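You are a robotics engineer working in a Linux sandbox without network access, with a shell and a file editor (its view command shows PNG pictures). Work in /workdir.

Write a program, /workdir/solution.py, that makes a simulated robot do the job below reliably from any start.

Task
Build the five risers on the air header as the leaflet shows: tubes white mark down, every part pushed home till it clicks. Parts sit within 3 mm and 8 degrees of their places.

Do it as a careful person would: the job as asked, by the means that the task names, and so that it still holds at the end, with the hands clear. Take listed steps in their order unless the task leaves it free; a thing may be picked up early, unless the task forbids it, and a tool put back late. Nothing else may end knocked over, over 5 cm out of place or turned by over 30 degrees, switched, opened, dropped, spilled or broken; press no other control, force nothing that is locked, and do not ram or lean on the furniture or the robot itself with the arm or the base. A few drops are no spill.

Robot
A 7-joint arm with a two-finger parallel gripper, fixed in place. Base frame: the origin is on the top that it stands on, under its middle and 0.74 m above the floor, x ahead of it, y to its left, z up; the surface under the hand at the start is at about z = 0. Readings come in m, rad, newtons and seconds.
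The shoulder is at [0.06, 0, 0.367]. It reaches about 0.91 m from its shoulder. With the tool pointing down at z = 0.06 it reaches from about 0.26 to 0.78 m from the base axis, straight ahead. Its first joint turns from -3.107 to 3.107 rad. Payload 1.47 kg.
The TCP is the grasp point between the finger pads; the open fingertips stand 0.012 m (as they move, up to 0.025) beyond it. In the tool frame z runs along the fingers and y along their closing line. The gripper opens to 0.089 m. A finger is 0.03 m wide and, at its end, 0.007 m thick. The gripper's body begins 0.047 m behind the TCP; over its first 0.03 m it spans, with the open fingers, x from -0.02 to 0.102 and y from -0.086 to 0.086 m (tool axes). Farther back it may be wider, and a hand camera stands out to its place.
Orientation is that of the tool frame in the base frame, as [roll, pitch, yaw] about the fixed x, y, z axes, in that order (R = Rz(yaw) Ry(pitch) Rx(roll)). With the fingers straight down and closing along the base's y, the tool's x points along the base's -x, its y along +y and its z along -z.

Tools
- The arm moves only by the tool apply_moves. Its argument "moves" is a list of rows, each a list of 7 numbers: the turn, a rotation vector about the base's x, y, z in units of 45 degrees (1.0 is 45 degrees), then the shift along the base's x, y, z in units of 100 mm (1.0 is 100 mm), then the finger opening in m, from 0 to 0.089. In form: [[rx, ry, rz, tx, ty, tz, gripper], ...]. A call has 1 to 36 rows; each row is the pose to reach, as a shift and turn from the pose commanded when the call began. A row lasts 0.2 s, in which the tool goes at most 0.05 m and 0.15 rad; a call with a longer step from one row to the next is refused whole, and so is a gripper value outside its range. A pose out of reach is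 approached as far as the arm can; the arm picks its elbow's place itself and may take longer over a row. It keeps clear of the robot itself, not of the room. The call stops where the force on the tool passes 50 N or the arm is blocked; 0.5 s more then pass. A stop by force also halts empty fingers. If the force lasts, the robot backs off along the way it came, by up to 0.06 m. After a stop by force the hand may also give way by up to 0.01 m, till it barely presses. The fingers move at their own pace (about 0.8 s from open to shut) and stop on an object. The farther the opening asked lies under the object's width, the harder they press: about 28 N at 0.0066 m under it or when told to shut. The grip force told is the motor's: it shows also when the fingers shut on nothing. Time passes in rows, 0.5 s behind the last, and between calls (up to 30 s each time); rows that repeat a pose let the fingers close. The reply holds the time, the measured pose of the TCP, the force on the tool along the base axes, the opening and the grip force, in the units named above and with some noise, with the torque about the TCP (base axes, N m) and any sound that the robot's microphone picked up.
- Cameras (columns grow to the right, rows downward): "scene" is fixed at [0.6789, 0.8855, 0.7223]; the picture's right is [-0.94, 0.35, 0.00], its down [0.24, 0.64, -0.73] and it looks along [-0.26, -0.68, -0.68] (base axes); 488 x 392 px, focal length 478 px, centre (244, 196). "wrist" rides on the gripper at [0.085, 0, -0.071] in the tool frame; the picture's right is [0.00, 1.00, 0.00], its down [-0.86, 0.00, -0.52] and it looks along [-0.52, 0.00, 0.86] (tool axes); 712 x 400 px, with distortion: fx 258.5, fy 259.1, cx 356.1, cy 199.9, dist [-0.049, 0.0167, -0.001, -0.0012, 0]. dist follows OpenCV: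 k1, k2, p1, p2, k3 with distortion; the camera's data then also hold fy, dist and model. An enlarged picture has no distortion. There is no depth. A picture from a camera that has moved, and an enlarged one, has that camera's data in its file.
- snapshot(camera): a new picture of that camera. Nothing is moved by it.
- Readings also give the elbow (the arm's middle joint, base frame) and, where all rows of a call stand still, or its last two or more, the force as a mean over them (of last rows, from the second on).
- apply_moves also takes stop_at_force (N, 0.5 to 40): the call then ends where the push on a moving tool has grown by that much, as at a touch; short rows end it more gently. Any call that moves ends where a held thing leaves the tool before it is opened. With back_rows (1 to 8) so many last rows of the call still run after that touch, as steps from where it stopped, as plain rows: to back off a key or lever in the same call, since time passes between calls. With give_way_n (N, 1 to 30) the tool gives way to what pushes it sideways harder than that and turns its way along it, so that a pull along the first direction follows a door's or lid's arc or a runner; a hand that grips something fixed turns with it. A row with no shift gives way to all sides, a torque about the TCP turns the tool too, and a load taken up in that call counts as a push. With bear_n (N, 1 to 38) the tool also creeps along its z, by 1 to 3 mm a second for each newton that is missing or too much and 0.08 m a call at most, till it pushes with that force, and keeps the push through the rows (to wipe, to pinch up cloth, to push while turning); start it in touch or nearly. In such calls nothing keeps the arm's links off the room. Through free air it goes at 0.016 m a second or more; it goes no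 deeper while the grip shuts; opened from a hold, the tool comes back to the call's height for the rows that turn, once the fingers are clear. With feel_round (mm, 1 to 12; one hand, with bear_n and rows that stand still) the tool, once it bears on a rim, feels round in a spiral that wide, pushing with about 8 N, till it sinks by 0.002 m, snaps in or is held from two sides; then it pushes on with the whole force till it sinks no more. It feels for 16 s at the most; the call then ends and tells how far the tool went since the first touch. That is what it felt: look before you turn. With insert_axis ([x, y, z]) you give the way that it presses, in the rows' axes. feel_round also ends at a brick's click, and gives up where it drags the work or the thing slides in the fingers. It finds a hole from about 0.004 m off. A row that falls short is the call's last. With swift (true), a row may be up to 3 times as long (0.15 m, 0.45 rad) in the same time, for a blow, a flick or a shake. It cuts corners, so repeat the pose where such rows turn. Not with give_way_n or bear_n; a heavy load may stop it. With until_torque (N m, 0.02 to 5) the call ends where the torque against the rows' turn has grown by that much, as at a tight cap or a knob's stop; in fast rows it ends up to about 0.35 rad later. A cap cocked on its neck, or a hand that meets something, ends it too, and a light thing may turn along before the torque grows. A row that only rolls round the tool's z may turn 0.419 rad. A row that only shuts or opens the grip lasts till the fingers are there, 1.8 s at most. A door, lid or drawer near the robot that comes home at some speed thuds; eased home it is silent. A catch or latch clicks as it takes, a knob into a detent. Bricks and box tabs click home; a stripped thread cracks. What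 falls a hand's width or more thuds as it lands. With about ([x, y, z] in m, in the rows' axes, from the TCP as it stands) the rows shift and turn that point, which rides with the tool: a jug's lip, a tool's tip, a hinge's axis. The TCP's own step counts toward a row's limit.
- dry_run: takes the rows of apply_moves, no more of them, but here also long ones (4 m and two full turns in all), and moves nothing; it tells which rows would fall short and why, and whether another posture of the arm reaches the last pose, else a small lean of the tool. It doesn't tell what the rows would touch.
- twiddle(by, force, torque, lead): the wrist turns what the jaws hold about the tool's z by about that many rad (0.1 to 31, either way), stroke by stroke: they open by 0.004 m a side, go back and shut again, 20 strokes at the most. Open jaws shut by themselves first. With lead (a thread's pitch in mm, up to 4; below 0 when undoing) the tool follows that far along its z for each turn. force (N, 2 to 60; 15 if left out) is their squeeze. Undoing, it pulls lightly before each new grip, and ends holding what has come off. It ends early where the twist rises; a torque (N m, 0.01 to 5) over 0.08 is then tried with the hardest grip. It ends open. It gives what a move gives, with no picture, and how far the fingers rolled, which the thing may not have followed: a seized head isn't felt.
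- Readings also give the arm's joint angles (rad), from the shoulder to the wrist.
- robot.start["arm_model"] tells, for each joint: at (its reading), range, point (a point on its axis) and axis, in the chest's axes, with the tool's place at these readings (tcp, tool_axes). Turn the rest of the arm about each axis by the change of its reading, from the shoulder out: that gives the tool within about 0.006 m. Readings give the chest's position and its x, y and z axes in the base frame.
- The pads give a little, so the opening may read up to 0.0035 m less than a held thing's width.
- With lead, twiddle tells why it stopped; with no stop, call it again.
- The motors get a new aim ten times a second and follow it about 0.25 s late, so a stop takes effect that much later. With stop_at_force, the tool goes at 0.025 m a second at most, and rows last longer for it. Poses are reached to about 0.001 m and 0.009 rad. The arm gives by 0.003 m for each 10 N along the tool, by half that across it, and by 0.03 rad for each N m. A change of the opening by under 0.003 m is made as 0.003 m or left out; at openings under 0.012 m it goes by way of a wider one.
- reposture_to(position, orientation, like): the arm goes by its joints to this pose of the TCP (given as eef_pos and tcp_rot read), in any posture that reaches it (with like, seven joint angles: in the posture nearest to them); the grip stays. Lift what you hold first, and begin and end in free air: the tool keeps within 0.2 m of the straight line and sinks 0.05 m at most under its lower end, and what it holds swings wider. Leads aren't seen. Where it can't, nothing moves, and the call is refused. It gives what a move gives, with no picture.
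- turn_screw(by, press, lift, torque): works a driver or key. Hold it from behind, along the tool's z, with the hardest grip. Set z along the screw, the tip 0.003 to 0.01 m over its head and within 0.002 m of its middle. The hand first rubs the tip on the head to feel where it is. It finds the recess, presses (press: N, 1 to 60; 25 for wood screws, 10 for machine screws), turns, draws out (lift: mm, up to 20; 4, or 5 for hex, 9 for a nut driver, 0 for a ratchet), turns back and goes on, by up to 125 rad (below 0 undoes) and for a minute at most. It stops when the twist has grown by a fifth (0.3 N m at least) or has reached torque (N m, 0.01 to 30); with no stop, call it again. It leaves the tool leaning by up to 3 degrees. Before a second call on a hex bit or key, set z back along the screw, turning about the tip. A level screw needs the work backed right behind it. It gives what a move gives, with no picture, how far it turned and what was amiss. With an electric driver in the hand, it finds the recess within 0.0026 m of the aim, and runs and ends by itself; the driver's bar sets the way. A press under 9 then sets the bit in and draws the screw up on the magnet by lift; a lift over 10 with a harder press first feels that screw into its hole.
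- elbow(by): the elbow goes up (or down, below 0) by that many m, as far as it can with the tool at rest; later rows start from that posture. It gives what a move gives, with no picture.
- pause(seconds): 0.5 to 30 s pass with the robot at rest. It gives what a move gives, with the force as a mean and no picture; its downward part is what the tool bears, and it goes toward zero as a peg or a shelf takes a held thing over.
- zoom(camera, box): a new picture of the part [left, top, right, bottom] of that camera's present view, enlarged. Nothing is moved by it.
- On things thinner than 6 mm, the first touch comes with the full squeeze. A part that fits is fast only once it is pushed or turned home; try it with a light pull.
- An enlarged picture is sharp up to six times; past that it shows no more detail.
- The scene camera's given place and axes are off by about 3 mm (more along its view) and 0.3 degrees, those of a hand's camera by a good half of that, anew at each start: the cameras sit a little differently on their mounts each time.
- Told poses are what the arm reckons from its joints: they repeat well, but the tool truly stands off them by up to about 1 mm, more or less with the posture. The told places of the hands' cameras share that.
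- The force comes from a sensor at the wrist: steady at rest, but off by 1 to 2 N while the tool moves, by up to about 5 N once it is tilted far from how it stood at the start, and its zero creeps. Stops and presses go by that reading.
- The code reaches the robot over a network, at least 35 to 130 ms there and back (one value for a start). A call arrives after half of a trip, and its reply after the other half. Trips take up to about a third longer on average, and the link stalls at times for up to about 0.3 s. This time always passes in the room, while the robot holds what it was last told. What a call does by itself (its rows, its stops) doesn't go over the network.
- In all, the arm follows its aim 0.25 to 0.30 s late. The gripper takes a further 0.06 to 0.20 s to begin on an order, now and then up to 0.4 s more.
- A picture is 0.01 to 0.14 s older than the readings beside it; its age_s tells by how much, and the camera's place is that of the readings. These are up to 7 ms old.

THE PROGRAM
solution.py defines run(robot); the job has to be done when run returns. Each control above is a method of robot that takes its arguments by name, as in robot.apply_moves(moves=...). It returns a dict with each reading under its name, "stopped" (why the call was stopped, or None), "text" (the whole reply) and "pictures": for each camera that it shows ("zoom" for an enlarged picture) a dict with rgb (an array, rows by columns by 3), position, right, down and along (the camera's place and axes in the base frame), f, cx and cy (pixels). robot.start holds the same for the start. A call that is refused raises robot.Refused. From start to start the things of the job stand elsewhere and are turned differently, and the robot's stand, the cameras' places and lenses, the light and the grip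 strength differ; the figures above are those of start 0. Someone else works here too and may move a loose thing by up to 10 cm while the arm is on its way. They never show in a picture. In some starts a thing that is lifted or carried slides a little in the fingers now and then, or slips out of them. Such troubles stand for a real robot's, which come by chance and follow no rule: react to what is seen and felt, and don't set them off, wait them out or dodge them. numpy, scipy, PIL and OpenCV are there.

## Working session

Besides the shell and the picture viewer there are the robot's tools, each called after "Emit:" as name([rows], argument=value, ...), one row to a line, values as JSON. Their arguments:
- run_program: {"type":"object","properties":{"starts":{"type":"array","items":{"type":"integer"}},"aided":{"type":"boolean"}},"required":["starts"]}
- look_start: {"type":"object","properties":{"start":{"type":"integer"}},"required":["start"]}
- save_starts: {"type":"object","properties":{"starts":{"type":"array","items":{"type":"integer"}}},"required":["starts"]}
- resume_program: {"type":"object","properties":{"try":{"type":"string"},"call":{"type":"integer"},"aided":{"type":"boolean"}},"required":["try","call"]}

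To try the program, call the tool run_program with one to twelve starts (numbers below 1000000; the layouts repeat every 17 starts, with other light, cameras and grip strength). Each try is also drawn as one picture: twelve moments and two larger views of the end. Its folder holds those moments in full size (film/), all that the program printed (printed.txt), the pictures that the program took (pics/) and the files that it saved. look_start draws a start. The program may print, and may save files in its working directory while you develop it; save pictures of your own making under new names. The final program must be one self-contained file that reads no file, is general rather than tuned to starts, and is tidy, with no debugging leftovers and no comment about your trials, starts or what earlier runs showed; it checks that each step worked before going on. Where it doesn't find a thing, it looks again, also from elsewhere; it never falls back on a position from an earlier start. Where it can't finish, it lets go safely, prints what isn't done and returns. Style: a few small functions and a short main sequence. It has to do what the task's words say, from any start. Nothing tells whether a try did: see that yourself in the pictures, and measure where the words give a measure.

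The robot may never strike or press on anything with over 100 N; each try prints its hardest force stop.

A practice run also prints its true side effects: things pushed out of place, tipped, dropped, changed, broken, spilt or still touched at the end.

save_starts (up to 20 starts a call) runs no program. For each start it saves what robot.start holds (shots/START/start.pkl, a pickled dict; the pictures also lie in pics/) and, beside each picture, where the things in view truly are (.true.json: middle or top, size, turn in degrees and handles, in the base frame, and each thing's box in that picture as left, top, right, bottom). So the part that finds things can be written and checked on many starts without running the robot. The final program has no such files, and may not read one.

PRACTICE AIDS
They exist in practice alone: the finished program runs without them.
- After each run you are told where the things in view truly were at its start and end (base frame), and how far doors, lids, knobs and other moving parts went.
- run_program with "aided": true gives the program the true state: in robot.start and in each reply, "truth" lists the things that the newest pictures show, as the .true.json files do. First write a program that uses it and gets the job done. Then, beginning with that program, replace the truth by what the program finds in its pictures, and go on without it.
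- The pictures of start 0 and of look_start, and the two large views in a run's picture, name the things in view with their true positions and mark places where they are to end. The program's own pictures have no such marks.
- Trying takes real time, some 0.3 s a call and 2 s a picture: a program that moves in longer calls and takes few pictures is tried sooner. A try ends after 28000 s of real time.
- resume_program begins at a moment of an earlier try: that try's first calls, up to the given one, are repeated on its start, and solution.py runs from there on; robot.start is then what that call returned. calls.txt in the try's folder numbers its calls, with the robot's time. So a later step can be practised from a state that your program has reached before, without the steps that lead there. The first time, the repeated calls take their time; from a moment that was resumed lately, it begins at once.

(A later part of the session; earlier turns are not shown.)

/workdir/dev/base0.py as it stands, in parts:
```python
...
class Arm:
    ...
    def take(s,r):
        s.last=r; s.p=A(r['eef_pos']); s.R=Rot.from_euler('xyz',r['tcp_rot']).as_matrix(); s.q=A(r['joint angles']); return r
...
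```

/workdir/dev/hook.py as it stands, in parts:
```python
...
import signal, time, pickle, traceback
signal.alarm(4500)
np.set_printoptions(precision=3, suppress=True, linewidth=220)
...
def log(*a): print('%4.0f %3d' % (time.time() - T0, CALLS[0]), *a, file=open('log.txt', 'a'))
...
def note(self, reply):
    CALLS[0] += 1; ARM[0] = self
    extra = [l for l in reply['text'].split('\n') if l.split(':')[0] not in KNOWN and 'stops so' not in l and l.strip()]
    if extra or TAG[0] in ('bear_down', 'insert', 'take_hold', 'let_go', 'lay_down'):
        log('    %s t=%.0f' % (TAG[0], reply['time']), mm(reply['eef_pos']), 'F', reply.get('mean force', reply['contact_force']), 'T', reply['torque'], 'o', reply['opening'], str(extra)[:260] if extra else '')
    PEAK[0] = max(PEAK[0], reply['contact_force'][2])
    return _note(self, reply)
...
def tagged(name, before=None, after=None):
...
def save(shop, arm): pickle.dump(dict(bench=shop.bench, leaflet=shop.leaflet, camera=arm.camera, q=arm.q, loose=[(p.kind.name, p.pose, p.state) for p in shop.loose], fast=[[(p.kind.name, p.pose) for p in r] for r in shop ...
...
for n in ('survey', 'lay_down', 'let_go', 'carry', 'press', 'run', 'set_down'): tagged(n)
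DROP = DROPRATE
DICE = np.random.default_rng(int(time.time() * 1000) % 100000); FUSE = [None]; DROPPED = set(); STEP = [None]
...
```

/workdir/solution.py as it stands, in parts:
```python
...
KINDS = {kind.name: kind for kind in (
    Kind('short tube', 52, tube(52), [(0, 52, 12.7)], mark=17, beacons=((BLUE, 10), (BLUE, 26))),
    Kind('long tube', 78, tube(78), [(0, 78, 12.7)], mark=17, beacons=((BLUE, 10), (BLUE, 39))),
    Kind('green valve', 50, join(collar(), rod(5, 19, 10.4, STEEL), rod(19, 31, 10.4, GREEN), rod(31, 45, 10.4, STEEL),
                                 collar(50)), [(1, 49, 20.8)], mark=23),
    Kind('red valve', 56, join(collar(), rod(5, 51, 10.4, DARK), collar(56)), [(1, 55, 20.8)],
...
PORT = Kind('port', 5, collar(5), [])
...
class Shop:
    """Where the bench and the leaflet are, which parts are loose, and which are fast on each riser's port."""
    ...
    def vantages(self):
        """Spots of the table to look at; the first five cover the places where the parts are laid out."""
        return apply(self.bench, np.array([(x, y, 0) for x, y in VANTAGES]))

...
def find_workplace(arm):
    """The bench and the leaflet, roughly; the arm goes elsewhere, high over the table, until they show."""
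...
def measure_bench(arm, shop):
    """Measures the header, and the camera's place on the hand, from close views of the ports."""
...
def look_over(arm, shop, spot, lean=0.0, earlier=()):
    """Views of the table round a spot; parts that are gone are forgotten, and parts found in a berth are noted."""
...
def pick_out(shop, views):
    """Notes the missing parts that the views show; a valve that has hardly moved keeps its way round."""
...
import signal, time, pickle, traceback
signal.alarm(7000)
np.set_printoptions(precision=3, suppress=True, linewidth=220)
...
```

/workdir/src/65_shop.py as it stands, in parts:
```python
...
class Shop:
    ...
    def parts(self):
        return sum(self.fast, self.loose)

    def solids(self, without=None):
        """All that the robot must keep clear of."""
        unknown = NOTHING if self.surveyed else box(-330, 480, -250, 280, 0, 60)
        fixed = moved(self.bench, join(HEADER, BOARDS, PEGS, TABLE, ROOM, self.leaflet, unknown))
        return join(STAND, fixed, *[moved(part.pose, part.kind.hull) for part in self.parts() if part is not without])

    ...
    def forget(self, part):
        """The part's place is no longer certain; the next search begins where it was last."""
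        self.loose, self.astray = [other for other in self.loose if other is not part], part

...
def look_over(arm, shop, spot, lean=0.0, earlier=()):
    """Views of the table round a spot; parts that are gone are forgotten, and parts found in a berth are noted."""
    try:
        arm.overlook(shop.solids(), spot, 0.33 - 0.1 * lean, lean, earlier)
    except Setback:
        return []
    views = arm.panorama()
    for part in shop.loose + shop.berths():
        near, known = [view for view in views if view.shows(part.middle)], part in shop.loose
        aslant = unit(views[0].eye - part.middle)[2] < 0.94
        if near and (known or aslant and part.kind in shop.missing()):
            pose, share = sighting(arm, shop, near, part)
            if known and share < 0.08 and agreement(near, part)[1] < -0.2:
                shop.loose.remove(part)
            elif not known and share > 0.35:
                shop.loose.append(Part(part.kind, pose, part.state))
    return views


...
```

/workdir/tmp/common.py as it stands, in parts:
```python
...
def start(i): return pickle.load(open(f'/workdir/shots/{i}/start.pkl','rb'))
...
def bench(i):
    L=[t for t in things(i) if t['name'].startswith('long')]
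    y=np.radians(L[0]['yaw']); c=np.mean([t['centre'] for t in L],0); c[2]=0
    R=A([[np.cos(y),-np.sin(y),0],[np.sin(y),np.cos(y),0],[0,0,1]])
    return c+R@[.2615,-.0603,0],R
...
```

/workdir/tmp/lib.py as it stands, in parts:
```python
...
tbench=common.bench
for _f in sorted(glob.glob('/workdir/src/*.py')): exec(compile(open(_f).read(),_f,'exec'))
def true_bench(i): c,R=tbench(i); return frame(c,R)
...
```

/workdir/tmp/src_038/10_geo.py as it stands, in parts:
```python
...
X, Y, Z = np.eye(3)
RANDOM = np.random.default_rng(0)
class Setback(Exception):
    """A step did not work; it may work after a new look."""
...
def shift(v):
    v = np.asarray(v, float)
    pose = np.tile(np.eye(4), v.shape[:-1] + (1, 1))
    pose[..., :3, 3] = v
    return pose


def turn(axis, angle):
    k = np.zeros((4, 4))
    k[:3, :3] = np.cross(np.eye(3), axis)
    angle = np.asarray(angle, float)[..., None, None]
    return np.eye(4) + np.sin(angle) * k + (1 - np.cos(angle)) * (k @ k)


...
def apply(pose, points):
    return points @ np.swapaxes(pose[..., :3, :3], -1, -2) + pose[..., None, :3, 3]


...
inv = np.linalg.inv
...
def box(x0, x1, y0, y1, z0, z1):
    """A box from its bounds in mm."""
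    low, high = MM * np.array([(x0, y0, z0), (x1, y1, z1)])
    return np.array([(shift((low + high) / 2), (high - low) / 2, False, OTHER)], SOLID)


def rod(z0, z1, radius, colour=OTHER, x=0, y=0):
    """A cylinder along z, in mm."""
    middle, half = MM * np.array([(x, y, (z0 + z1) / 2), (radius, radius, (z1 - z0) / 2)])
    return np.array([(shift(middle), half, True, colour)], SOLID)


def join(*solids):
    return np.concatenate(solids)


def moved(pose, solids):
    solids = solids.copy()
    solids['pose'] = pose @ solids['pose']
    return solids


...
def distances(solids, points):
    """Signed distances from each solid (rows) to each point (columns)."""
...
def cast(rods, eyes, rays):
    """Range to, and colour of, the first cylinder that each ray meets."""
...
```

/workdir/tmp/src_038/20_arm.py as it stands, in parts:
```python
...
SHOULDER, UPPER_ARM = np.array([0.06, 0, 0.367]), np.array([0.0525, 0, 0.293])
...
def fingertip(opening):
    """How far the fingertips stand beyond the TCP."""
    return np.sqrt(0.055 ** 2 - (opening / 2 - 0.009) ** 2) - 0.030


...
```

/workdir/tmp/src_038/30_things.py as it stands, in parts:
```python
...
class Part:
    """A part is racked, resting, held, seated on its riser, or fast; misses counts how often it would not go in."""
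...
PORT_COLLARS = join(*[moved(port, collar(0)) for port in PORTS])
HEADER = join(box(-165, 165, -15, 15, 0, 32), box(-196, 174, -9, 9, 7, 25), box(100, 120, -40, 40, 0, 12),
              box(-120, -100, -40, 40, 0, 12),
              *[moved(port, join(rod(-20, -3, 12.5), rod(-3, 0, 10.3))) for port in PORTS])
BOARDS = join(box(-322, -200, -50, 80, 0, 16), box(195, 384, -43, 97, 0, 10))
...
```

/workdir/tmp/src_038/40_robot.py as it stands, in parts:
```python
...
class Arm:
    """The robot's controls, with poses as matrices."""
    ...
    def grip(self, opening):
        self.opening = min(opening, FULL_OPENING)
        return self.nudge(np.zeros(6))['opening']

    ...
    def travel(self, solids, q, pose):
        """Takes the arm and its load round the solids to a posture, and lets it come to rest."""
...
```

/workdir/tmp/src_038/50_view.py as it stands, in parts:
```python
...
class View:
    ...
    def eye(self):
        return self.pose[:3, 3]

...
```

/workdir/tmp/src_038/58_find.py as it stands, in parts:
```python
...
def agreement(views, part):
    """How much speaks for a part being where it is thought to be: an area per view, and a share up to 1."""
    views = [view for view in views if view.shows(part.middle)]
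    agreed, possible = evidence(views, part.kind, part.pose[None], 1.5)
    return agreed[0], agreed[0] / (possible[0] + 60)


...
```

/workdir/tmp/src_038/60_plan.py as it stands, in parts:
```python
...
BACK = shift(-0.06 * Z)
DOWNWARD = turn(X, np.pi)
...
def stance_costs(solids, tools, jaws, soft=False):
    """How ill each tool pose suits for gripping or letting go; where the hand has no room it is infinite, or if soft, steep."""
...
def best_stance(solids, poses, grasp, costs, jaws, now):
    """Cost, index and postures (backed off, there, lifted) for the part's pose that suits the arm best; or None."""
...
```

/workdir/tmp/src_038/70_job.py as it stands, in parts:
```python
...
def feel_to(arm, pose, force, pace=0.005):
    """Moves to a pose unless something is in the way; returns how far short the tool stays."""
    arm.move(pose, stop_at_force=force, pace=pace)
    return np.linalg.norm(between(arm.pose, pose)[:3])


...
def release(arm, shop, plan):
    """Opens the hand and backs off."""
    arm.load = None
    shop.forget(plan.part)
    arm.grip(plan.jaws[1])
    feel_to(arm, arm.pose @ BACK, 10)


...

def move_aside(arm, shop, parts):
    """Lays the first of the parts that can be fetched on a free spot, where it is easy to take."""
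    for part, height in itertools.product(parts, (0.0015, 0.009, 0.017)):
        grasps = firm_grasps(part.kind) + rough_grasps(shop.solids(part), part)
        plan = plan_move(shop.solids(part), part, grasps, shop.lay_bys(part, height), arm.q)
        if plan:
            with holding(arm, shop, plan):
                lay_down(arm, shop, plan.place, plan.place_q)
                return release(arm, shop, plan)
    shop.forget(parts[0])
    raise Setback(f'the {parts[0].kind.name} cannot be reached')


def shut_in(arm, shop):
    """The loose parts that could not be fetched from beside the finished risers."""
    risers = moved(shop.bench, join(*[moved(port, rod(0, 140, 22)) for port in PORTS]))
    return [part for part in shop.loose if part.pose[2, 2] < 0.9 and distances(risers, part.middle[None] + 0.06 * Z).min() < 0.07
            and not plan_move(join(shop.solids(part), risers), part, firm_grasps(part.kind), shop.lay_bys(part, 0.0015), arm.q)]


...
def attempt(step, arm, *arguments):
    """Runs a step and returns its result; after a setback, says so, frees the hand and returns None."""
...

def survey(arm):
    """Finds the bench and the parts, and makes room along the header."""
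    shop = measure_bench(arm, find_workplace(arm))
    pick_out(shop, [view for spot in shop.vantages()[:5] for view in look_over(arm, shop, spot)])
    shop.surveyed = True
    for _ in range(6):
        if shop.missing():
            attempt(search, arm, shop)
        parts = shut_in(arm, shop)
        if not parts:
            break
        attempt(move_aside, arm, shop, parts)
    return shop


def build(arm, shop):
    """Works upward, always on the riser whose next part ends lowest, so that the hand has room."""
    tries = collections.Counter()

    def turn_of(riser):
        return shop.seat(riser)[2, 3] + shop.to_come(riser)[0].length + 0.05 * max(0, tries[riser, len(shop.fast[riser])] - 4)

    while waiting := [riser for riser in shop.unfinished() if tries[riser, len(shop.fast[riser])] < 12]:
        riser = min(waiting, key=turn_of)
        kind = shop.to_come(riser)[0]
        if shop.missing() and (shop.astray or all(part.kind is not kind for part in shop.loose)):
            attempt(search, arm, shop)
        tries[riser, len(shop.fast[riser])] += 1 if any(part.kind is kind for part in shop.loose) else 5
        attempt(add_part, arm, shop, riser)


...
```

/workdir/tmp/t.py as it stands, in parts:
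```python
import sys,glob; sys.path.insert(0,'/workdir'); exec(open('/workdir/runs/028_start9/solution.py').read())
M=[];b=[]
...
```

```bash
cd /workdir && for s in 70 77 82; do python tmp/sum.py 038_start$s | grep -v "SETBACK in add_part the part slipped\|search \[" | cut -c1-170; done
```

```text
##### runs/038_start70

  83  72   move aside ['green valve']
 100  83   DROP (practice) green valve [397.9 191.2  94.5]
 126 112   move aside ['green valve']
 169 146   sight v057 known resting end cap [438.6 117.5  10.6] share 0.05
 203 181 == P1 short tube
 219 196   DROP (practice) short tube [523.4 255.9  82.8]
 235 217   sight v084 berth seated short tube [522.9 255.   63.7] share 0.49
 281 262 == P2 long tube
 292 272   DROP (practice) long tube [634.6 235.   85.8]
 320 300   found long tube [678 202   7] t90
 358 335 == P3 long tube
 373 350   DROP (practice) long tube [423.5 156.5 128.8]
 404 380   sight v117 known racked short tube [647.9 358.4  31.2] share 0.07
 409 380   found long tube [379 214   7] t90
 419 388   sight v124 berth racked short tube [647.9 358.4  31.2] share 0.49
 419 388 == P3 long tube
 445 409   in FELT [-0.9  2.4 -1.8] F [0.2, 0.7, 1.2]
 463 425 == P4 long tube
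 463 425   move aside ['long tube']
 518 469   found long tube [573  65   7] t90
 518 469 == P4 long tube
 518 469   move aside ['long tube']
 573 512   found long tube [572  64   7] t90
 609 539 == P1 green valve
 621 550     fetch t=727 [408.  380.   60.2] F [0.1, 0.2, 0.2] T [-0.04, 0.02, -0.04] o 0.0 ['stopped in row 6: the held thing left the tool; the commanded pose is now th
 636 565   sight v165 known resting end cap [436.8 117.4  10.6] share 0.04
 650 574   found green valve [416 365  11] t90
 701 630   found end cap [438 117  11] t90
 753 667 == P5 white valve
 797 704   look v204 seated white valve [-0.1 -0.  -0.9][  0.1  -0.2 -15.9] share 0.44
 863 766 == P2 red valve
 880 784   look v212 fast long tube [0. 0. 0.][0. 0. 0.] share 0.25
 909 814 == P4 red valve
 930 832   look v217 held red valve [-1.7 -0.6  6.6][  8.8 -15.6   5.4] share 0.34
 962 864 == P1 short tube
 975 878   DROP (practice) short tube [522.5 255.  153. ]
 983 889   sight v228 berth seated short tube [522.9 255.  133.7] share 0.57
1030 934 == P1 gauge
1042 944     carry t=1286 [ 283.9 -118.8   96.3] F [-0.2, -0.9, -0.1] T [0.11, -0.02, -0.09] o 0.0 ['stopped: the held thing left the tool; the commanded pose is now the 
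1061 968   found gauge [298 -39  32] t180
1061 968 == P1 gauge
1062 968   move aside ['gauge']
1122 1019   found gauge [419 363  18] t67
1138 1034   DROP (practice) gauge [439.3 320.3 168.8]
1160 1066   found gauge [345 344  22] t180
1161 1066   move aside ['gauge']
1183 1084     carry t=1464 [540.4  55.2  84. ] F [0.5, -1.3, -0.1] T [0.06, 0.0, 0.17] o 0.0 ['stopped: the held thing left the tool; the commanded pose is now the measur
1206 1116   found gauge [697 183  18] t67
1294 1182   DROP (practice) short tube [648.7 359.   80.8]
1327 1211   found short tube [658 342  23] t90
1343 1222     carry t=1683 [584.8 364.  100.7] F [1.2, -1.1, -0.4] T [0.15, 0.15, -0.02] o 0.0 ['stopped: the held thing left the tool; the commanded pose is now the meas
1365 1249   found short tube [604 544   7] t90
1501 1375   DROP (practice) coupler [269.3 160.5  70.2]
1525 1406   found coupler [303 221  11] t90
1587 1460     fetch t=2020 [ 271.8 -255.1   56.2] F [-0.1, -1.8, 0.0] T [0.25, -0.02, 0.02] o 0.0 ['stopped in row 6: the held thing left the tool; the commanded pose is 
1606 1487   found coupler [ 290 -233   11] t90
1699 1588 END [0, 0, 0, 0, 0] sim 2201
felt 3 tracefail 0 peaks 14 33
##### runs/038_start77

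  90  79   move aside ['silencer']
 204 185 == P4 long tube
 215 195   DROP (practice) long tube [562.6 215.9  86.3]
 250 225   found long tube [551 198   6] t90
 382 330 == P5 white valve
 397 345     fetch t=495 [445.6 -47.   74.7] F [0.1, 0.1, -0.5] T [-0.04, 0.06, -0.01] o 0.0 ['stopped in row 10: the held thing left the tool; the commanded pose is now 
 403 352   sight v090 known resting silencer [570.1  63.3   9.8] share 0.02
 430 369   found white valve [446 -55  10] t90; silencer [576 145  10] t95
 430 369 == P5 white valve
 453 385   DROP (practice) white valve [397.9  43.5  97.6]
 473 406   sight v106 known racked short tube [659.  431.9  31.1] share 0.10
 486 415   found white valve [582  96  10] t90
 743 592 == P2 red valve
 761 605   DROP (practice) red valve [323.1 -50.8  75.8]
 785 632   found red valve [ 447 -107   10] t90
1020 856 == P5 silencer
1033 867   DROP (practice) silencer [470.7 113.3  69.1]
1058 895   found silencer [476 156  10] t95
1101 932 == P4 coupler
1119 948   DROP (practice) coupler [475.7 130.4 222.7]
1143 977   found coupler [456  46  10] t90
1143 977 == P4 coupler
1182 1014   move aside ['coupler']
1236 1063   found coupler [558  49  10] t90
1297 1115   DROP (practice) dust plug [247.9  22.2 111.9]
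1323 1149   found dust plug [224  68   9] t63
1405 1226 END [0, 0, 0, 0, 0] sim 1812
felt 4 tracefail 0 peaks 15 32
##### runs/038_start82

  86  78   move aside ['coupler']
 200 184 == P4 long tube
 213 198   DROP (practice) long tube [ 676.1 -269.8   89.1]
 240 225   found long tube [ 677 -276   39] t0
 306 289 == P2 long tube
 316 298   DROP (practice) long tube [ 742.  -254.9   85.8]
 344 326   found long tube [ 697 -230   17] t108
 344 326 == P2 long tube
 344 326   move aside ['long tube']
 403 369   found long tube [552 -41   6] t90
 523 460 == P1 green valve
 524 460   move aside ['green valve']
 552 479   DROP (practice) green valve [ 428.9 -246.3  116.6]
 582 505   found green valve [ 495 -318   10] t90
 633 543 == P3 end cap
 657 562   look v138 held end cap [-0.6 -0.   0.4][-0. -0.  0.] share 0.28
 966 848 == P5 silencer
 983 861   DROP (practice) silencer [ 308.  -220.1  103.2]
 992 873   sight v174 known resting coupler [ 449.6 -358.7   10.1] share 0.02
1006 893   found silencer [ 378 -110   10] t95; coupler [ 353 -346   10] t90
1006 893 == P5 silencer
1007 893   move aside ['silencer', 'dust plug']
1054 937   found silencer [ 470 -364   10] t95
1097 975 == P4 coupler
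1103 983 SETBACK in add_part the coupler has to be taken another way
1103 983 == P4 coupler
1258 1128 END [0, 0, 0, 0, 0] sim 1631
felt 1 tracefail 0 peaks 15 32
```

```bash
cd /workdir && cat tmp/t29.py; sed -n 1,12p runs/038_start90/calls.txt | cut -c1-200; grep -n "" runs/038_start90/calls.txt | sed -n '1130,1140p' | cut -c1-160; tail -2 runs/038_start90/calls.txt | cut -c1-200; grep -n "1202 1135" -B8 -A3 runs/038_start90/log.txt | cut -c1-200
```

```text
from t9 import *
def case(n):
    rng=np.random.default_rng(n); i=n%17; shop=shop_of(i); q=A(start(i)['joint angles'])
    for step in range(rng.integers(20)+1):
        r=min(shop.unfinished(),key=lambda r:shop.seat(r)[2,3]+shop.to_come(r)[0].length); kind=shop.to_come(r)[0]; seat=shop.seat(r)
        part=min([p for p in shop.loose if p.kind is kind],key=Part(kind,seat).distance); origin=part.middle; old=part.pose
        part.pose=seat; keep=(list(shop.loose),[list(f) for f in shop.fast]); shop.fasten(r)
    shop.loose,shop.fast=keep; part.state='resting'
    for _ in range(500):
        c=origin+rng.random()*(seat[:3,3]-origin)+rng.normal(size=3)*.06; lv=levels(c,shop.bench)
        if not len(lv): continue
        g=kind.resting([rng.uniform(0,7)])[0 if kind.length>.045 or rng.random()<.6 else rng.integers(1,3)][0]@turn(Z,rng.choice([0,np.pi])+rng.uniform(-.6,.6) if len(kind.handle) else 0)
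        part.pose=shift(np.r_[c[:2],max(lv)]-(g@kind.middle)[:3,3]*(1,1,0))@g
        S=shop.solids(part); pts=apply(part.pose,part.skin(part.pose)[:,:3]); pts=pts[pts[:,2]>max(lv)+.003]
        if distances(S,np.r_[pts,part.middle[None]]).min()>0: break
    goals=NEARLY_HOME@seat@turn(Z,circle(24)); b=(apply(inv(shop.bench),part.middle[None])[0]*1000).round().astype(int)
    out='%d L%d step %d %s b%s r%.2f t%.0f '%(n,i,step,kind.name,b,np.linalg.norm((part.middle-SHOULDER)[:2]),np.degrees(np.arccos(np.clip(part.pose[2,2],-1,1))))
    plan=plan_move(shop.solids(part),part,firm_grasps(kind),goals,q)
    if plan: return out+'direct '+desc(plan)
    for k in range(3):
        d=aside(shop,part,q)
        if not d: continue
        p2=plan_move(shop.solids(part),part,firm_grasps(kind),goals,q)
        if p2: return out+'aside%d '%k+d
    return out+'**FAIL** %s'%d
if __name__=='__main__':
    for n in range(int(sys.argv[1]),int(sys.argv[2])): print(case(n),flush=True)
1 0.0 s zoom
2 2.6 s reposture_to
3 4.0 s reposture_to
4 5.5 s reposture_to
5 6.3 s apply_moves
6 6.4 s zoom
7 9.9 s reposture_to
8 10.7 s apply_moves
9 10.8 s zoom
10 10.9 s zoom
11 11.0 s zoom
12 11.1 s zoom
1130:1130 1462.0 s zoom
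1131:1131 1462.1 s zoom
1132:1132 1462.2 s zoom
1133:1133 1465.2 s reposture_to
1134:1134 1466.6 s reposture_to
1135:1135 1468.7 s reposture_to
1136:1136 1470.1 s reposture_to
1137:1137 1471.7 s apply_moves
1138:1138 1471.8 s zoom
1139:1139 1471.9 s zoom
1140:1140 1472.0 s zoom
1945 2634.3 s reposture_to
1946 2635.1 s apply_moves
385-1168 1099   go for short tube at [646.9 359.3  31.1] b30 sk0 t30 r0 cost 2.0 jaws [12.7 22.7]
386-1172 1105   look v311 racked short tube [ 2.3 -0.3 -0. ][0. 0. 0.] share 0.72
387-1173 1106     take_hold t=1440 [645.4 352.2  63.2] F [-1.7, -0.5, 0.2] T [0.07, -0.2, -0.09] o 0.0223 
388-1174 1107     take_hold t=1441 [645.3 352.1  63.1] F [-1.84, -0.46, 0.22] T [0.06, -0.23, -0.1] o 0.0124 
389-1174 1107   held, opening 0.0124
390-1179 1109   DROP (practice) short tube [614.3 304.1  95.9]
391-1180 1110 SETBACK in add_part the part slipped out of the fingers
392-1180 1110 search ['short tube']
393:1202 1135   detect v312-v323 ['short tube'] 5 s
394:1202 1135   found short tube [582 272  14] t107
395:1202 1135 == P1 gauge
396-1203 1135   move aside ['gauge', 'dust plug']
397-1207 1135   go for gauge at [178.5  93.2  22.1] b-135 sk0 t45 r-0 cost 5.9 jaws [20.8 30.8]
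398-1214 1142   look v324 resting gauge [-1.   0.8  0.1][-0.  0.  0.] share 0.47
```

```bash
cd /workdir && export OMP_NUM_THREADS=1 OPENBLAS_NUM_THREADS=1 && python - <<'EOF'
def sub(f,old,new):
    s=open(f).read(); assert s.count(old)==1,(f,old,s.count(old)); open(f,'w').write(s.replace(old,new))
sub('src/65_shop.py',"elif not known and share > 0.35:\n                shop.loose.append(Part(part.kind, pose, part.state))",
 "elif not known and share > 0.35 and agreement(near, Part(part.kind, pose))[1] > 0.25:\n                shop.loose.append(Part(part.kind, pose, part.state))")
sub('src/30_things.py',"HEADER = join(box(-165, 165, -15, 15, 0, 32), box(-196, 174, -9, 9, 7, 25), box(100, 120, -40, 40, 0, 12),\n              box(-120, -100, -40, 40, 0, 12),\n",
 "HEADER = join(box(-165, 165, -15, 15, 0, 32), box(100, 120, -40, 40, 0, 12), box(-120, -100, -40, 40, 0, 12),\n              moved(shift(0.016 * Z) @ turn(Y, np.pi / 2), join(rod(-175, 174, 9.5), rod(-196, -175, 6.5))),\n")
s=open('src/60_plan.py').read()
s+='''

def plan_drag(solids, part, now):
    """A posture, a tool pose with the shut fingertips just over a part, and a shift towards open table; or None."""
    ways = 0.05 * turn(Z, circle(24))[:, :3, 0]
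    axis = apply(part.pose, np.outer(np.linspace(0, 1, 5), part.kind.length * Z))
    swept = axis + np.linspace(0.2, 1, 5)[:, None, None] * ways[:, None, None]
    room = distances(solids[solids['pose'][:, 2, 3] > -0.05], swept.reshape(-1, 3)).min(0).reshape(len(ways), -1).clip(max=0.05)
    farther = np.maximum(0.6, np.linalg.norm((part.middle + ways - SHOULDER)[:, :2], axis=1))
    merits = room.min(1) + room.mean(1) - 0.3 * farther + 0.003 * RANDOM.random(len(ways))
    over = part.middle + 0.1 * Z
    top = over - cast(moved(part.pose, part.kind.hull), over[None], -Z[None])[0] * Z
    tools = np.array([shift(top + 0.008 * Z) @ turn(Z, side) @ turn(Y, tilt) @ DOWNWARD
                      @ shift((-0.013 * np.sign(tilt), 0, -fingertip(0)))
                      for side in circle(16) for tilt in np.linspace(-1.2, 1.2, 7)])
    for way in ways[np.argsort(-merits)[:6]]:
        costs = sum(stance_costs(solids, shift(share * way - 0.009 * Z) @ tools, (0, 0)) for share in (0, 0.5, 1))
        stance = best_stance(solids, tools, np.eye(4), costs, (0, 0), now)
        if stance:
            return stance[2][0], tools[stance[1]], way
'''
open('src/60_plan.py','w').write(s)
sub('src/70_job.py','''def move_aside(arm, shop, parts):
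    """Lays the first of the parts that can be fetched on a free spot, where it is easy to take."""
''','''def drag_clear(arm, shop, parts):
    """Draws the first of the parts that the fingertips can get at towards open table."""
    for part in parts:
        plan = plan_drag(shop.solids(part), part, arm.q)
        if plan:
            q, tool, way = plan
            arm.grip(0)
            arm.travel(shop.solids(), q, tool @ BACK)
            shop.forget(part)
            feel_to(arm, tool, 5)
            feel_to(arm, shift(-0.014 * Z) @ tool, 5, pace=0.002)
            feel_to(arm, shift(way) @ arm.pose, 20)
            feel_to(arm, shift(0.02 * Z) @ arm.pose @ BACK, 10)
            return
    shop.forget(parts[0])
    raise Setback(f'the {parts[0].kind.name} cannot be reached')


def move_aside(arm, shop, parts):
    """Lays the first of the parts that can be gripped on a free spot, where it is easy to take; else drags one."""
''')
sub('src/70_job.py','''                return release(arm, shop, plan)
    shop.forget(parts[0])
    raise Setback(f'the {parts[0].kind.name} cannot be reached')
''','''                return release(arm, shop, plan)
    return drag_clear(arm, shop, parts)
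''')
EOF
cat >> tmp/t35.py <<'EOF'
    t=time.time(); r=plan_drag(S,part,q); print('drag',time.time()-t, r and ((inv(shop.bench)@r[1]).round(2),shop.bench[:3,:3].T@r[2]))
EOF
python tmp/t35.py; cat tmp/t9.py
```

```text
s1135 [('short tube', array([-301.,  -30.,   31.])), ('short tube', array([-496.,  503.,    7.])), ('short tube', array([-194.,   30.,   14.]))] [4, 3, 3, 3, 3]
[[-200.9    6.3   21.4]
 [-187.    54.     5.8]]
[0.013 0.02 ] 8 soft 13.4 hard inf cost 3.9 gap -0.0010484730675816537 room 0.00888179165124893 z [-0.37 -0.84 -0.39] y [-0.93  0.29  0.25]
[0.013 0.024] 9 soft 15.6 hard inf cost 3.6 gap -0.0017334719970822335 room 0.006428675770759583 z [ 0.04  0.64 -0.76] y [ 0.94 -0.29 -0.19]
[0.052 0.059] 12 soft 9.5 hard inf cost 3.2 gap -0.0004628002643585205 room 0.017443163365125657 z [ 0.29 -0.38 -0.88] y [-0.34 -0.9   0.28]
[0.052 0.063] 12 soft 9.0 hard inf cost 3.4 gap 4.298053681850433e-06 room 0.028579779237508773 z [ 0.31 -0.39 -0.87] y [ 0.36  0.89 -0.27]
False
False
drag 0.14686346054077148 (array([[-0.35,  0.93,  0.15, -0.19],
       [ 0.85,  0.38, -0.36,  0.03],
       [-0.39, -0.  , -0.92,  0.06],
       [ 0.  ,  0.  ,  0.  ,  1.  ]]), array([ 0.036,  0.035, -0.   ]))
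s1347 [('short tube', array([-496.,  503.,    7.]))] [5, 4, 3, 3, 3]
[[-470.4  500.7    7.3]
 [-522.2  505.5    7.3]]
[0.013 0.02 ] 12 soft 276.5 hard inf cost 3.6 gap -0.018693968653678894 room -0.009293954551219941 z [-0.55  0.63 -0.55] y [0.06 0.68 0.73]
[0.013 0.024] 12 soft 276.4 hard inf cost 3.6 gap -0.01177368313074112 room -0.026800986111164094 z [-0.92  0.35 -0.21] y [0.06 0.62 0.79]
[0.052 0.059] 12 soft 295.4 hard inf cost 5.3 gap -0.029985696077346802 room -0.004230420768260957 z [-0.42  0.71 -0.57] y [ 0.91  0.28 -0.31]
[0.052 0.063] 12 soft 294.9 hard inf cost 5.3 gap -0.019822851181030273 room -0.04971216428279877 z [-0.4   0.83 -0.38] y [-0.91 -0.3   0.28]
False
False
drag 0.029888153076171875 None
from lib import *
cal=pickle.load(open('tmp/cal.pkl','rb')); PP=pickle.load(open('tmp/parts.pkl','rb'))
LEAF=pickle.load(open('tmp/leaf.pkl','rb'))
def shop_of(i):
    B,C=cal[i]; shop=Shop(B,B@LEAF[i]); shop.surveyed=True
    shop.loose+=[Part(KINDS[k],settled(KINDS[k],p,B)) for k,p in PP[i]]
    return shop
def desc(plan):
    g=plan.grasp; T=plan.part.pose@g
    return 'b%.0f sk%.0f t%.0f r%.0f %.1f'%(np.degrees(np.arccos(-g[2,2]))*(1 if g[2,0]<=1e-6 else -1),np.degrees(np.arcsin(np.clip(g[2,1],-1,1))),np.degrees(np.arccos(np.clip(-T[2,2],-1,1))),np.degrees(np.arcsin(T[2,1])),plan.cost)
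class A_: pass
def aside(shop,part,q):
    for h in (0.0015,0.009,0.017):
        plan=plan_move(shop.solids(part),part,firm_grasps(part.kind)+rough_grasps(shop.solids(part),part),shop.lay_bys(part,h),q)
        if plan:
            d=desc(plan)+' j%.0f'%(plan.jaws[1]*1000); part.pose=shift(-h*Z)@plan.place@inv(plan.grasp); return d+' h%.0f'%(h*1000)
def job(i):
    shop=shop_of(i); q=A(start(i)['joint angles']); out='%d:'%i; t=time.time(); arm=A_(); arm.q=q
    for p in shut_in(arm,shop): out+=' (shut %s %s)'%(p.kind.name,aside(shop,p,q))
    while shop.unfinished():
        r=min(shop.unfinished(),key=lambda r:shop.seat(r)[2,3]+shop.to_come(r)[0].length)
        kind=shop.to_come(r)[0]; seat=shop.seat(r); plan=None; goals=NEARLY_HOME@seat@turn(Z,circle(24))
        for part in sorted([p for p in shop.loose if p.kind is kind],key=Part(kind,seat).distance):
            plan=plan_move(shop.solids(part),part,firm_grasps(kind),goals,q)
            if plan: break
        if plan:
            if plan.cost>6: out+=' %s %s;'%(kind.name[:3],desc(plan))
        elif (d:=aside(shop,part,q)):
            out+=' [%s %s'%(kind.name[:3],d); p2=plan_move(shop.solids(part),part,firm_grasps(kind),goals,q)
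            out+='->%s]'%('%.1f'%p2.cost if p2 else '**NONE**')
        else: out+=' **%s NONE r%.2f t%.0f b%s**'%(kind.name,np.linalg.norm((part.middle-SHOULDER)[:2]),np.degrees(np.arccos(part.pose[2,2])),(apply(inv(shop.bench),part.middle[None])[0]*1000).round())
        part.pose=seat
        if len(kind.handle):
            for ang in (-3,-1.5,1.5):
                part.pose=seat@turn(Z,-ang)
                if not plan_twist(shop.solids(part),part,ang,q): out+=' notwist P%d %.1f'%(r+1,ang)
            part.pose=seat
        shop.fasten(r)
    return out+' %.0fs'%(time.time()-t)
if __name__=='__main__':
    from multiprocessing import Pool
    S=[int(a) for a in sys.argv[1:]] or range(17)
    with Pool(2) as pool:
        for r in pool.imap(job,S): print(r,flush=True)
```

```bash
cd /workdir && python - <<'EOF'
def sub(f,old,new):
    s=open(f).read(); assert s.count(old)==1,(f,old,s.count(old)); open(f,'w').write(s.replace(old,new))
s=open('src/70_job.py').read()
a=s.index('def survey(arm):'); b=s.index('def build(arm, shop):')
s=s[:a]+'''def take_stock(arm, shop):
    """Finds the missing parts, and makes room along the header."""
    attempt(search, arm, shop)
    for _ in range(6):
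        parts = shut_in(arm, shop)
        if not parts:
            break
        attempt(move_aside, arm, shop, parts)
        attempt(search, arm, shop)


def survey(arm):
    """Finds the bench and the parts."""
    shop = measure_bench(arm, find_workplace(arm))
    pick_out(shop, [view for spot in shop.vantages()[:5] for view in look_over(arm, shop, spot)])
    shop.surveyed = True
    take_stock(arm, shop)
    return shop


'''+s[b:]
open('src/70_job.py','w').write(s)
sub('src/70_job.py',"""for part in shop.loose)):
            attempt(search, arm, shop)""","""for part in shop.loose)):
            take_stock(arm, shop)""")
EOF
cat >> dev/hook.py <<'EOF'
tagged('drag_clear', lambda arm, shop, parts: (save(shop, arm), log('  drag', [p.kind.name for p in parts])))
STATE = RESUMESTATE
if STATE:
    def survey(arm):
        S = pickle.loads(bytes.fromhex(STATE)); shop = Shop(S['bench'], S['bench']); shop.leaflet = S['leaflet']; shop.surveyed = True
        ALL = dict(KINDS, port=PORT); arm.camera = S['camera']
        shop.loose = [Part(KINDS[n], p, s) for n, p, s in S['loose']]; shop.fast = [[Part(ALL[n], p, 'fast') for n, p in r] for r in S['fast']]
        take_stock(arm, shop)
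        return shop
EOF
sed -i "s/'take_hold', 'let_go', 'lay_down'):/'take_hold', 'let_go', 'lay_down', 'drag_clear'):/" dev/hook.py
cat > mk.sh <<'EOF'
#!/bin/sh
cd /workdir && python - "$@" <<'PY'
import sys,glob
a=sys.argv[1:]
s=''.join(open(f).read() for f in sorted(glob.glob('src/*.py')))+open('dev/hook.py').read()
s=s.replace('DROPRATE',a[0] if a else '0').replace('signal.alarm(4500)','signal.alarm(7000)').replace('RESUMESTATE',repr(open(a[1],'rb').read().hex()) if len(a)>1 else 'None')
open('solution.py','w').write(s)
PY
python -m py_compile solution.py && wc -l solution.py
EOF
./mk.sh 0 runs/038_start90/s1135.pkl
```

```text
1906 solution.py
```

Emit:
resume_program(try="038_start90", call=1137)

```text
start 90: the program crashed; ended at 1472 s after 0 calls; force stops 0; side effects: none; picture: runs/039_start90/film.png
truly, at the start (base frame, m): short blue tube middle [0.617, 0.39, 0.031], turned -135.0 degrees; green-banded check valve middle [0.281, 0.106, 0.01], turned -178.0 degrees; short blue tube middle [0.589, 0.361, 0.031], turned -135.0 degrees; push-in gauge middle [0.177, 0.094, 0.022], turned 24.0 degrees; long blue tube middle [0.681, 0.326, 0.044], turned -135.0 degrees; red-handled valve middle [0.397, 0.266, 0.012], turned 65.0 degrees; short blue tube middle [0.561, 0.333, 0.031], turned -135.0 degrees; push-in coupler middle [0.191, -0.254, 0.01], turned 91.0 degrees; yellow dust plug middle [0.189, 0.16, 0.01], turned 62.0 degrees; long blue tube middle [0.653, 0.298, 0.044], turned -135.0 degrees; black end cap middle [0.343, 0.153, 0.01], turned 34.0 degrees; long blue tube middle [0.624, 0.269, 0.044], turned -135.0 degrees; red-handled valve middle [0.296, -0.158, 0.012], turned 80.0 degrees; short blue tube middle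 [0.649, 0.358, 0.031], turned -135.0 degrees; push-in coupler middle [0.484, 0.052, 0.01], turned 16.0 degrees; yellow dust plug middle [0.245, -0.066, 0.02], turned 42.0 degrees
truly, at the end (base frame, m): short blue tube middle [0.617, 0.39, 0.031], turned -135.0 degrees; green-banded check valve middle [0.523, 0.255, 0.097], turned -156.0 degrees; short blue tube middle [0.523, 0.255, 0.132], turned -134.0 degrees; push-in gauge middle [0.177, 0.094, 0.022], turned 24.0 degrees; long blue tube middle [0.375, 0.106, 0.075], turned 136.0 degrees; red-handled valve middle [0.469, 0.21, 0.126], turned -135.0 degrees; push-in coupler middle [0.191, -0.254, 0.01], turned 91.0 degrees; yellow dust plug middle [0.189, 0.16, 0.01], turned 62.0 degrees; long blue tube middle [0.424, 0.156, 0.075], turned -5.0 degrees; black end cap middle [0.424, 0.156, 0.111], turned 32.0 degrees; long blue tube middle [0.474, 0.205, 0.075], turned 145.0 degrees; red-handled valve middle [0.37, 0.111, 0.126], turned -135.0 degrees; short blue tube middle [0.582, 0.273, 0.014], turned 18.0 degrees; push-in coupler middle [0.484, 0.052, 0.01], turned 16.0 degrees; yellow dust plug middle [0.245, -0.066, 0.02], turned 42.0 degrees; white flow valve middle [0.321, 0.061, 0.097], turned -135.0 degrees
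Traceback (most recent call last):
  File "solution.py", line 1829, in g
    r = f(*a, **k)
  File "solution.py", line 1775, in run
    arm = Arm(robot)
  File "solution.py", line 524, in __init__
    self.focal = pictures['wrist']['f']
                 ~~~~~~~~^^^^^^^^^
KeyError: 'wrist'
```

```bash
cd /workdir && cat >> dev/hook.py <<'EOF'
    _arm_init = Arm.__init__
    def arm_init(self, robot):
        robot.start['pictures'] = {c: robot.snapshot(camera=c)['pictures'][c] for c in ('scene', 'wrist')}
        _arm_init(self, robot)
    Arm.__init__ = arm_init
EOF
./mk.sh 0 runs/038_start90/s1135.pkl; tail -16 dev/hook.py
```

```text
1911 solution.py
    return r
Arm.note = note2
tagged('drag_clear', lambda arm, shop, parts: (save(shop, arm), log('  drag', [p.kind.name for p in parts])))
STATE = RESUMESTATE
if STATE:
    def survey(arm):
        S = pickle.loads(bytes.fromhex(STATE)); shop = Shop(S['bench'], S['bench']); shop.leaflet = S['leaflet']; shop.surveyed = True
        ALL = dict(KINDS, port=PORT); arm.camera = S['camera']
        shop.loose = [Part(KINDS[n], p, s) for n, p, s in S['loose']]; shop.fast = [[Part(ALL[n], p, 'fast') for n, p in r] for r in S['fast']]
        take_stock(arm, shop)
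        return shop
    _arm_init = Arm.__init__
    def arm_init(self, robot):
        robot.start['pictures'] = {c: robot.snapshot(camera=c)['pictures'][c] for c in ('scene', 'wrist')}
        _arm_init(self, robot)
    Arm.__init__ = arm_init
```

Emit:
resume_program(try="038_start90", call=1137)

```text
start 90: the program ran to its end; ended at 6581 s after 3839 calls; force stops 0; side effects: none; picture: runs/040_start90/film.png
truly, at the start (base frame, m): short blue tube middle [0.617, 0.39, 0.031], turned -135.0 degrees; green-banded check valve middle [0.281, 0.106, 0.01], turned -178.0 degrees; short blue tube middle [0.589, 0.361, 0.031], turned -135.0 degrees; push-in gauge middle [0.177, 0.094, 0.022], turned 24.0 degrees; long blue tube middle [0.681, 0.326, 0.044], turned -135.0 degrees; red-handled valve middle [0.397, 0.266, 0.012], turned 65.0 degrees; short blue tube middle [0.561, 0.333, 0.031], turned -135.0 degrees; push-in coupler middle [0.191, -0.254, 0.01], turned 91.0 degrees; yellow dust plug middle [0.189, 0.16, 0.01], turned 62.0 degrees; long blue tube middle [0.653, 0.298, 0.044], turned -135.0 degrees; black end cap middle [0.343, 0.153, 0.01], turned 34.0 degrees; long blue tube middle [0.624, 0.269, 0.044], turned -135.0 degrees; red-handled valve middle [0.296, -0.158, 0.012], turned 80.0 degrees; short blue tube middle [0.649, 0.358, 0.031], turned -135.0 degrees; push-in coupler middle [0.484, 0.052, 0.01], turned 16.0 degrees; yellow dust plug middle [0.245, -0.066, 0.02], turned 42.0 degrees
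truly, at the end (base frame, m): short blue tube middle [0.325, 0.057, 0.132], turned 44.0 degrees; green-banded check valve middle [0.523, 0.255, 0.097], turned -156.0 degrees; short blue tube middle [0.523, 0.255, 0.132], turned -134.0 degrees; push-in gauge middle [0.523, 0.255, 0.164], turned 177.0 degrees; long blue tube middle [0.375, 0.106, 0.075], turned 136.0 degrees; red-handled valve middle [0.469, 0.21, 0.126], turned -135.0 degrees; short blue tube middle [0.325, 0.057, 0.062], turned 72.0 degrees; push-in coupler middle [0.191, -0.254, 0.01], turned 91.0 degrees; yellow dust plug middle [0.189, 0.16, 0.01], turned 62.0 degrees; long blue tube middle [0.424, 0.156, 0.075], turned -5.0 degrees; black end cap middle [0.424, 0.156, 0.111], turned 32.0 degrees; long blue tube middle [0.474, 0.205, 0.075], turned 145.0 degrees; red-handled valve middle [0.37, 0.111, 0.126], turned -135.0 degrees; short blue tube middle [0.585, 0.271, 0.006], turned 39.0 degrees; push-in coupler middle [0.484, 0.052, 0.01], turned 16.0 degrees; yellow dust plug middle [0.245, -0.066, 0.02], turned 42.0 degrees
tback: the short tube cannot be reached
setback: the short tube cannot be reached
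setback: the short tube cannot be reached
setback: the short tube cannot be reached
setback: the short tube cannot be reached
setback: the short tube cannot be reached
setback: the short tube cannot be reached
setback: the short tube cannot be reached
setback: the short tube cannot be reached
setback: the short tube cannot be reached
setback: the short tube cannot be reached
setback: the short tube cannot be reached
setback: the short tube cannot be reached
setback: the short tube cannot be reached
setback: the short tube cannot be reached
setback: the short tube cannot be reached
setback: the short tube cannot be reached
setback: the short tube cannot be reached
setback: the short tube cannot be reached
setback: the short tube cannot be reached
setback: the short tube cannot be reached
setback: the short tube cannot be reached
setback: the short tube cannot be reached
setback: the short tube cannot be reached
setback: the short tube cannot be reached
setback: the short tube cannot be reached
setback: the short tube cannot be reached
setback: the short tube cannot be reached
setback: the short tube cannot be reached
setback: the short tube cannot be reached
setback: the short tube cannot be reached
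setback: the short tube cannot be reached
setback: the short tube cannot be reached
setback: the short tube cannot be reached
setback: the short tube cannot be reached
setback: the short tube cannot be reached
setback: the short tube is not where it was thought to be
setback: the short tube cannot be reached
setback: the short tube cannot be reached
setback: the short tube cannot be reached
setback: the short tube cannot be reached
setback: the short tube cannot be reached
setback: the short tube is not where it was thought to be
setback: the short tube cannot be reached
setback: the short tube cannot be reached
setback: the short tube cannot be reached
setback: the short tube cannot be reached
setback: the short tube cannot be reached
setback: the short tube cannot be reached
setback: the short tube cannot be reached
setback: the short tube cannot be reached
setback: the short tube cannot be reached
setback: the short tube cannot be reached
setback: the short tube cannot be reached
setback: the short tube cannot be reached
setback: the short tube is not where it was thought to be
not done on port 2: short tube, coupler, dust plug
not done on port 4: short tube, coupler, dust plug
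```

```bash
cd /workdir; grep -v "^.\{9\}    \|search \[\|detect v" runs/040_start90/log.txt | cut -c1-190 | head -60; grep -n "drag_clear" runs/040_start90/log.txt | head -20 | cut -c1-230
```

```text
   2   2   move aside ['short tube']
   7   2   drag ['short tube']
  42  36   found short tube [582 271  13] t107
  42  36   move aside ['short tube']
  46  36   drag ['short tube']
  89  74   found short tube [584 266   7] t90
  90  74   move aside ['short tube']
  94  74   drag ['short tube']
 143 116   found short tube [584 267   6] t90
 143 116   move aside ['short tube']
 146 116   drag ['short tube']
 166 135   sight v039 berth resting short tube [473.4 205.2 180.1] share 0.33
 187 152   found short tube [584 266   6] t90
 187 152   move aside ['short tube']
 190 152   drag ['short tube']
 234 193   found short tube [584 265   6] t90
 234 193   move aside ['short tube']
 238 193   drag ['short tube']
 285 235   found short tube [584 264   6] t90
 285 235 == P5 short tube
 286 235   go for short tube at [614.9 390.9  31.1] b30 sk0 t30 r-0 cost 1.9 jaws [12.7 22.7]
 294 240   look v072 racked short tube [ 3.  -1.1  0.2][-0. -0.  0.] share 0.73
 297 243   held, opening 0.0124
 307 251   look v073 held short tube [-0.5 -0.1 -0.6][-0.   2.3  0. ] share 0.73
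 307 252   look v074 fast white valve [-0.8  0.4 -0. ][-0.  0.  0.] share 0.72
 311 254   in direct [ 0.   0.1 -0.3] F [3.1, -0.7, 0.1]
 313 257   look v075 seated short tube [-0.8  0.1  0.5][-0.   0.2 -0. ] share 0.73
 325 268   pressed from z 183.5 peak 22 click
 326 269 == P1 gauge
 326 269   move aside ['gauge', 'dust plug']
 329 269   go for gauge at [178.5  93.2  22.1] b-135 sk0 t45 r-0 cost 6.0 jaws [20.8 30.8]
 334 275   look v076 resting gauge [-1.3  0.6  0.2][-0.1  0.1  0. ] share 0.47
 336 277   held, opening 0.0208
 371 312   found gauge [423 356  21] t89
 372 312   move aside ['short tube']
 375 312   drag ['short tube']
 420 347   found short tube [585 264   6] t90
 420 347   move aside ['short tube']
 423 347   drag ['short tube']
 468 380   found short tube [585 263   6] t90
 468 380   move aside ['short tube']
 470 380   go for short tube at [584.8 263.5   6.5] b-90 sk-29 t1 r-0 cost 11.4 jaws [12.7 19.7]
 478 385   look v113 resting short tube [-0.2  0.5 -0.1][-0.2 -0.1  0.9] share 0.77
 480 387   held, opening 0.0152
 511 418   found short tube [586 270   6] t90
 511 418   move aside ['short tube']
 514 418   drag ['short tube']
 544 446   found short tube [586 271   7] t90
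 544 446   move aside ['short tube']
 547 446   drag ['short tube']
 581 476   found short tube [586 271   6] t90
 581 476   move aside ['short tube']
 584 476   drag ['short tube']
 620 502   found short tube [586 271   7] t90
 620 502 == P1 gauge
 620 502   go for gauge at [422.6 356.   21.1] b75 sk0 t14 r0 cost 2.9 jaws [42. 52.]
 633 513   look v162 resting gauge [-0.8 -0.4 -0.1][0.  0.  0.3] share 0.41
 636 515   held, opening 0.0412
 647 524   look v163 held gauge [-0.3 -0.1  0.3][-0.   0.7  0. ] share 0.50
 648 525   look v164 fast short tube [ 0.3 -0.2  0. ][-0.  0. -0.] share 0.57
4:   9   3     drag_clear t=1480 [613.6 191.2 134.5] F [-0.59, -0.66, -0.09] T [0.11, -0.08, -0.02] o 0.0 
5:   9   4     drag_clear t=1481 [611.9 242.2 122.5] F [0.5, -1.3, -0.3] T [0.19, 0.09, 0.0] o 0.0 
6:  10   5     drag_clear t=1482 [601.3 264.8 110.5] F [1.6, -1.1, -0.4] T [0.17, 0.25, -0.01] o 0.0 
7:  10   6     drag_clear t=1483 [601.4 264.6 110.8] F [1.63, -1.09, -0.31] T [0.17, 0.27, 0.0] o 0.0 
8:  11   7     drag_clear t=1486 [580.1 273.1  55.7] F [1.4, -1.1, 0.0] T [0.16, 0.19, -0.01] o 0.0 
9:  12   8     drag_clear t=1488 [580.2 272.4  47.5] F [1.9, -2.0, 0.9] T [0.14, 0.12, -0.02] o 0.0 ["stopped in row 7: the force on the tool changed by as much as was asked; the commanded pose now lies on the row's line, as far a
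10:  13   9     drag_clear t=1491 [579.  222.6  47.3] F [1.5, -1.0, -0.2] T [0.16, 0.22, -0.01] o 0.0 
11:  15  10     drag_clear t=1495 [601.  213.3 122.4] F [1.4, -0.9, -0.1] T [0.14, 0.19, -0.01] o 0.0 
17:  52  37     drag_clear t=1535 [480.7 338.4 126.7] F [-2.63, 2.82, 0.18] T [-0.31, -0.29, -0.2] o 0.0 
18:  53  38     drag_clear t=1537 [619.5 248.6 169.3] F [-1.7, 3.4, 0.0] T [-0.4, -0.21, -0.11] o 0.0 
19:  54  39     drag_clear t=1538 [666.6 179.8 185.7] F [-0.5, 1.9, -0.2] T [-0.26, -0.07, 0.01] o 0.0 
20:  54  40     drag_clear t=1540 [691.2 178.5 218.2] F [0.2, -0.5, 0.0] T [0.09, 0.04, 0.01] o 0.0 
21:  55  41     drag_clear t=1540 [600.6 263.1 111. ] F [1.2, -1.0, -0.2] T [0.18, 0.19, -0.01] o 0.0 
22:  55  42     drag_clear t=1541 [601.1 262.6 111. ] F [1.42, -1.21, -0.06] T [0.19, 0.2, -0.02] o 0.0 
23:  57  43     drag_clear t=1545 [579.9 272.   55.4] F [1.5, -1.2, 0.0] T [0.18, 0.21, -0.02] o 0.0 
24:  58  44     drag_clear t=1547 [580.3 270.8  41.1] F [1.3, -0.9, -0.1] T [0.14, 0.18, -0.01] o 0.0 
25:  59  45     drag_clear t=1549 [580.3 221.1  41.5] F [1.5, -1.1, 0.1] T [0.18, 0.2, -0.02] o 0.0 
26:  61  46     drag_clear t=1553 [601.7 211.6 117.2] F [1.2, -1.1, -0.1] T [0.17, 0.18, -0.02] o 0.0 
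32:  99  75     drag_clear t=1595 [515.8 372.4 126. ] F [-0.03, 3.11, -0.37] T [-0.42, 0.0, 0.0] o 0.0 
33: 100  76     drag_clear t=1597 [520.4 349.4 109.4] F [0.8, 1.9, -0.4] T [-0.26, 0.12, -0.01] o 0.0 
```

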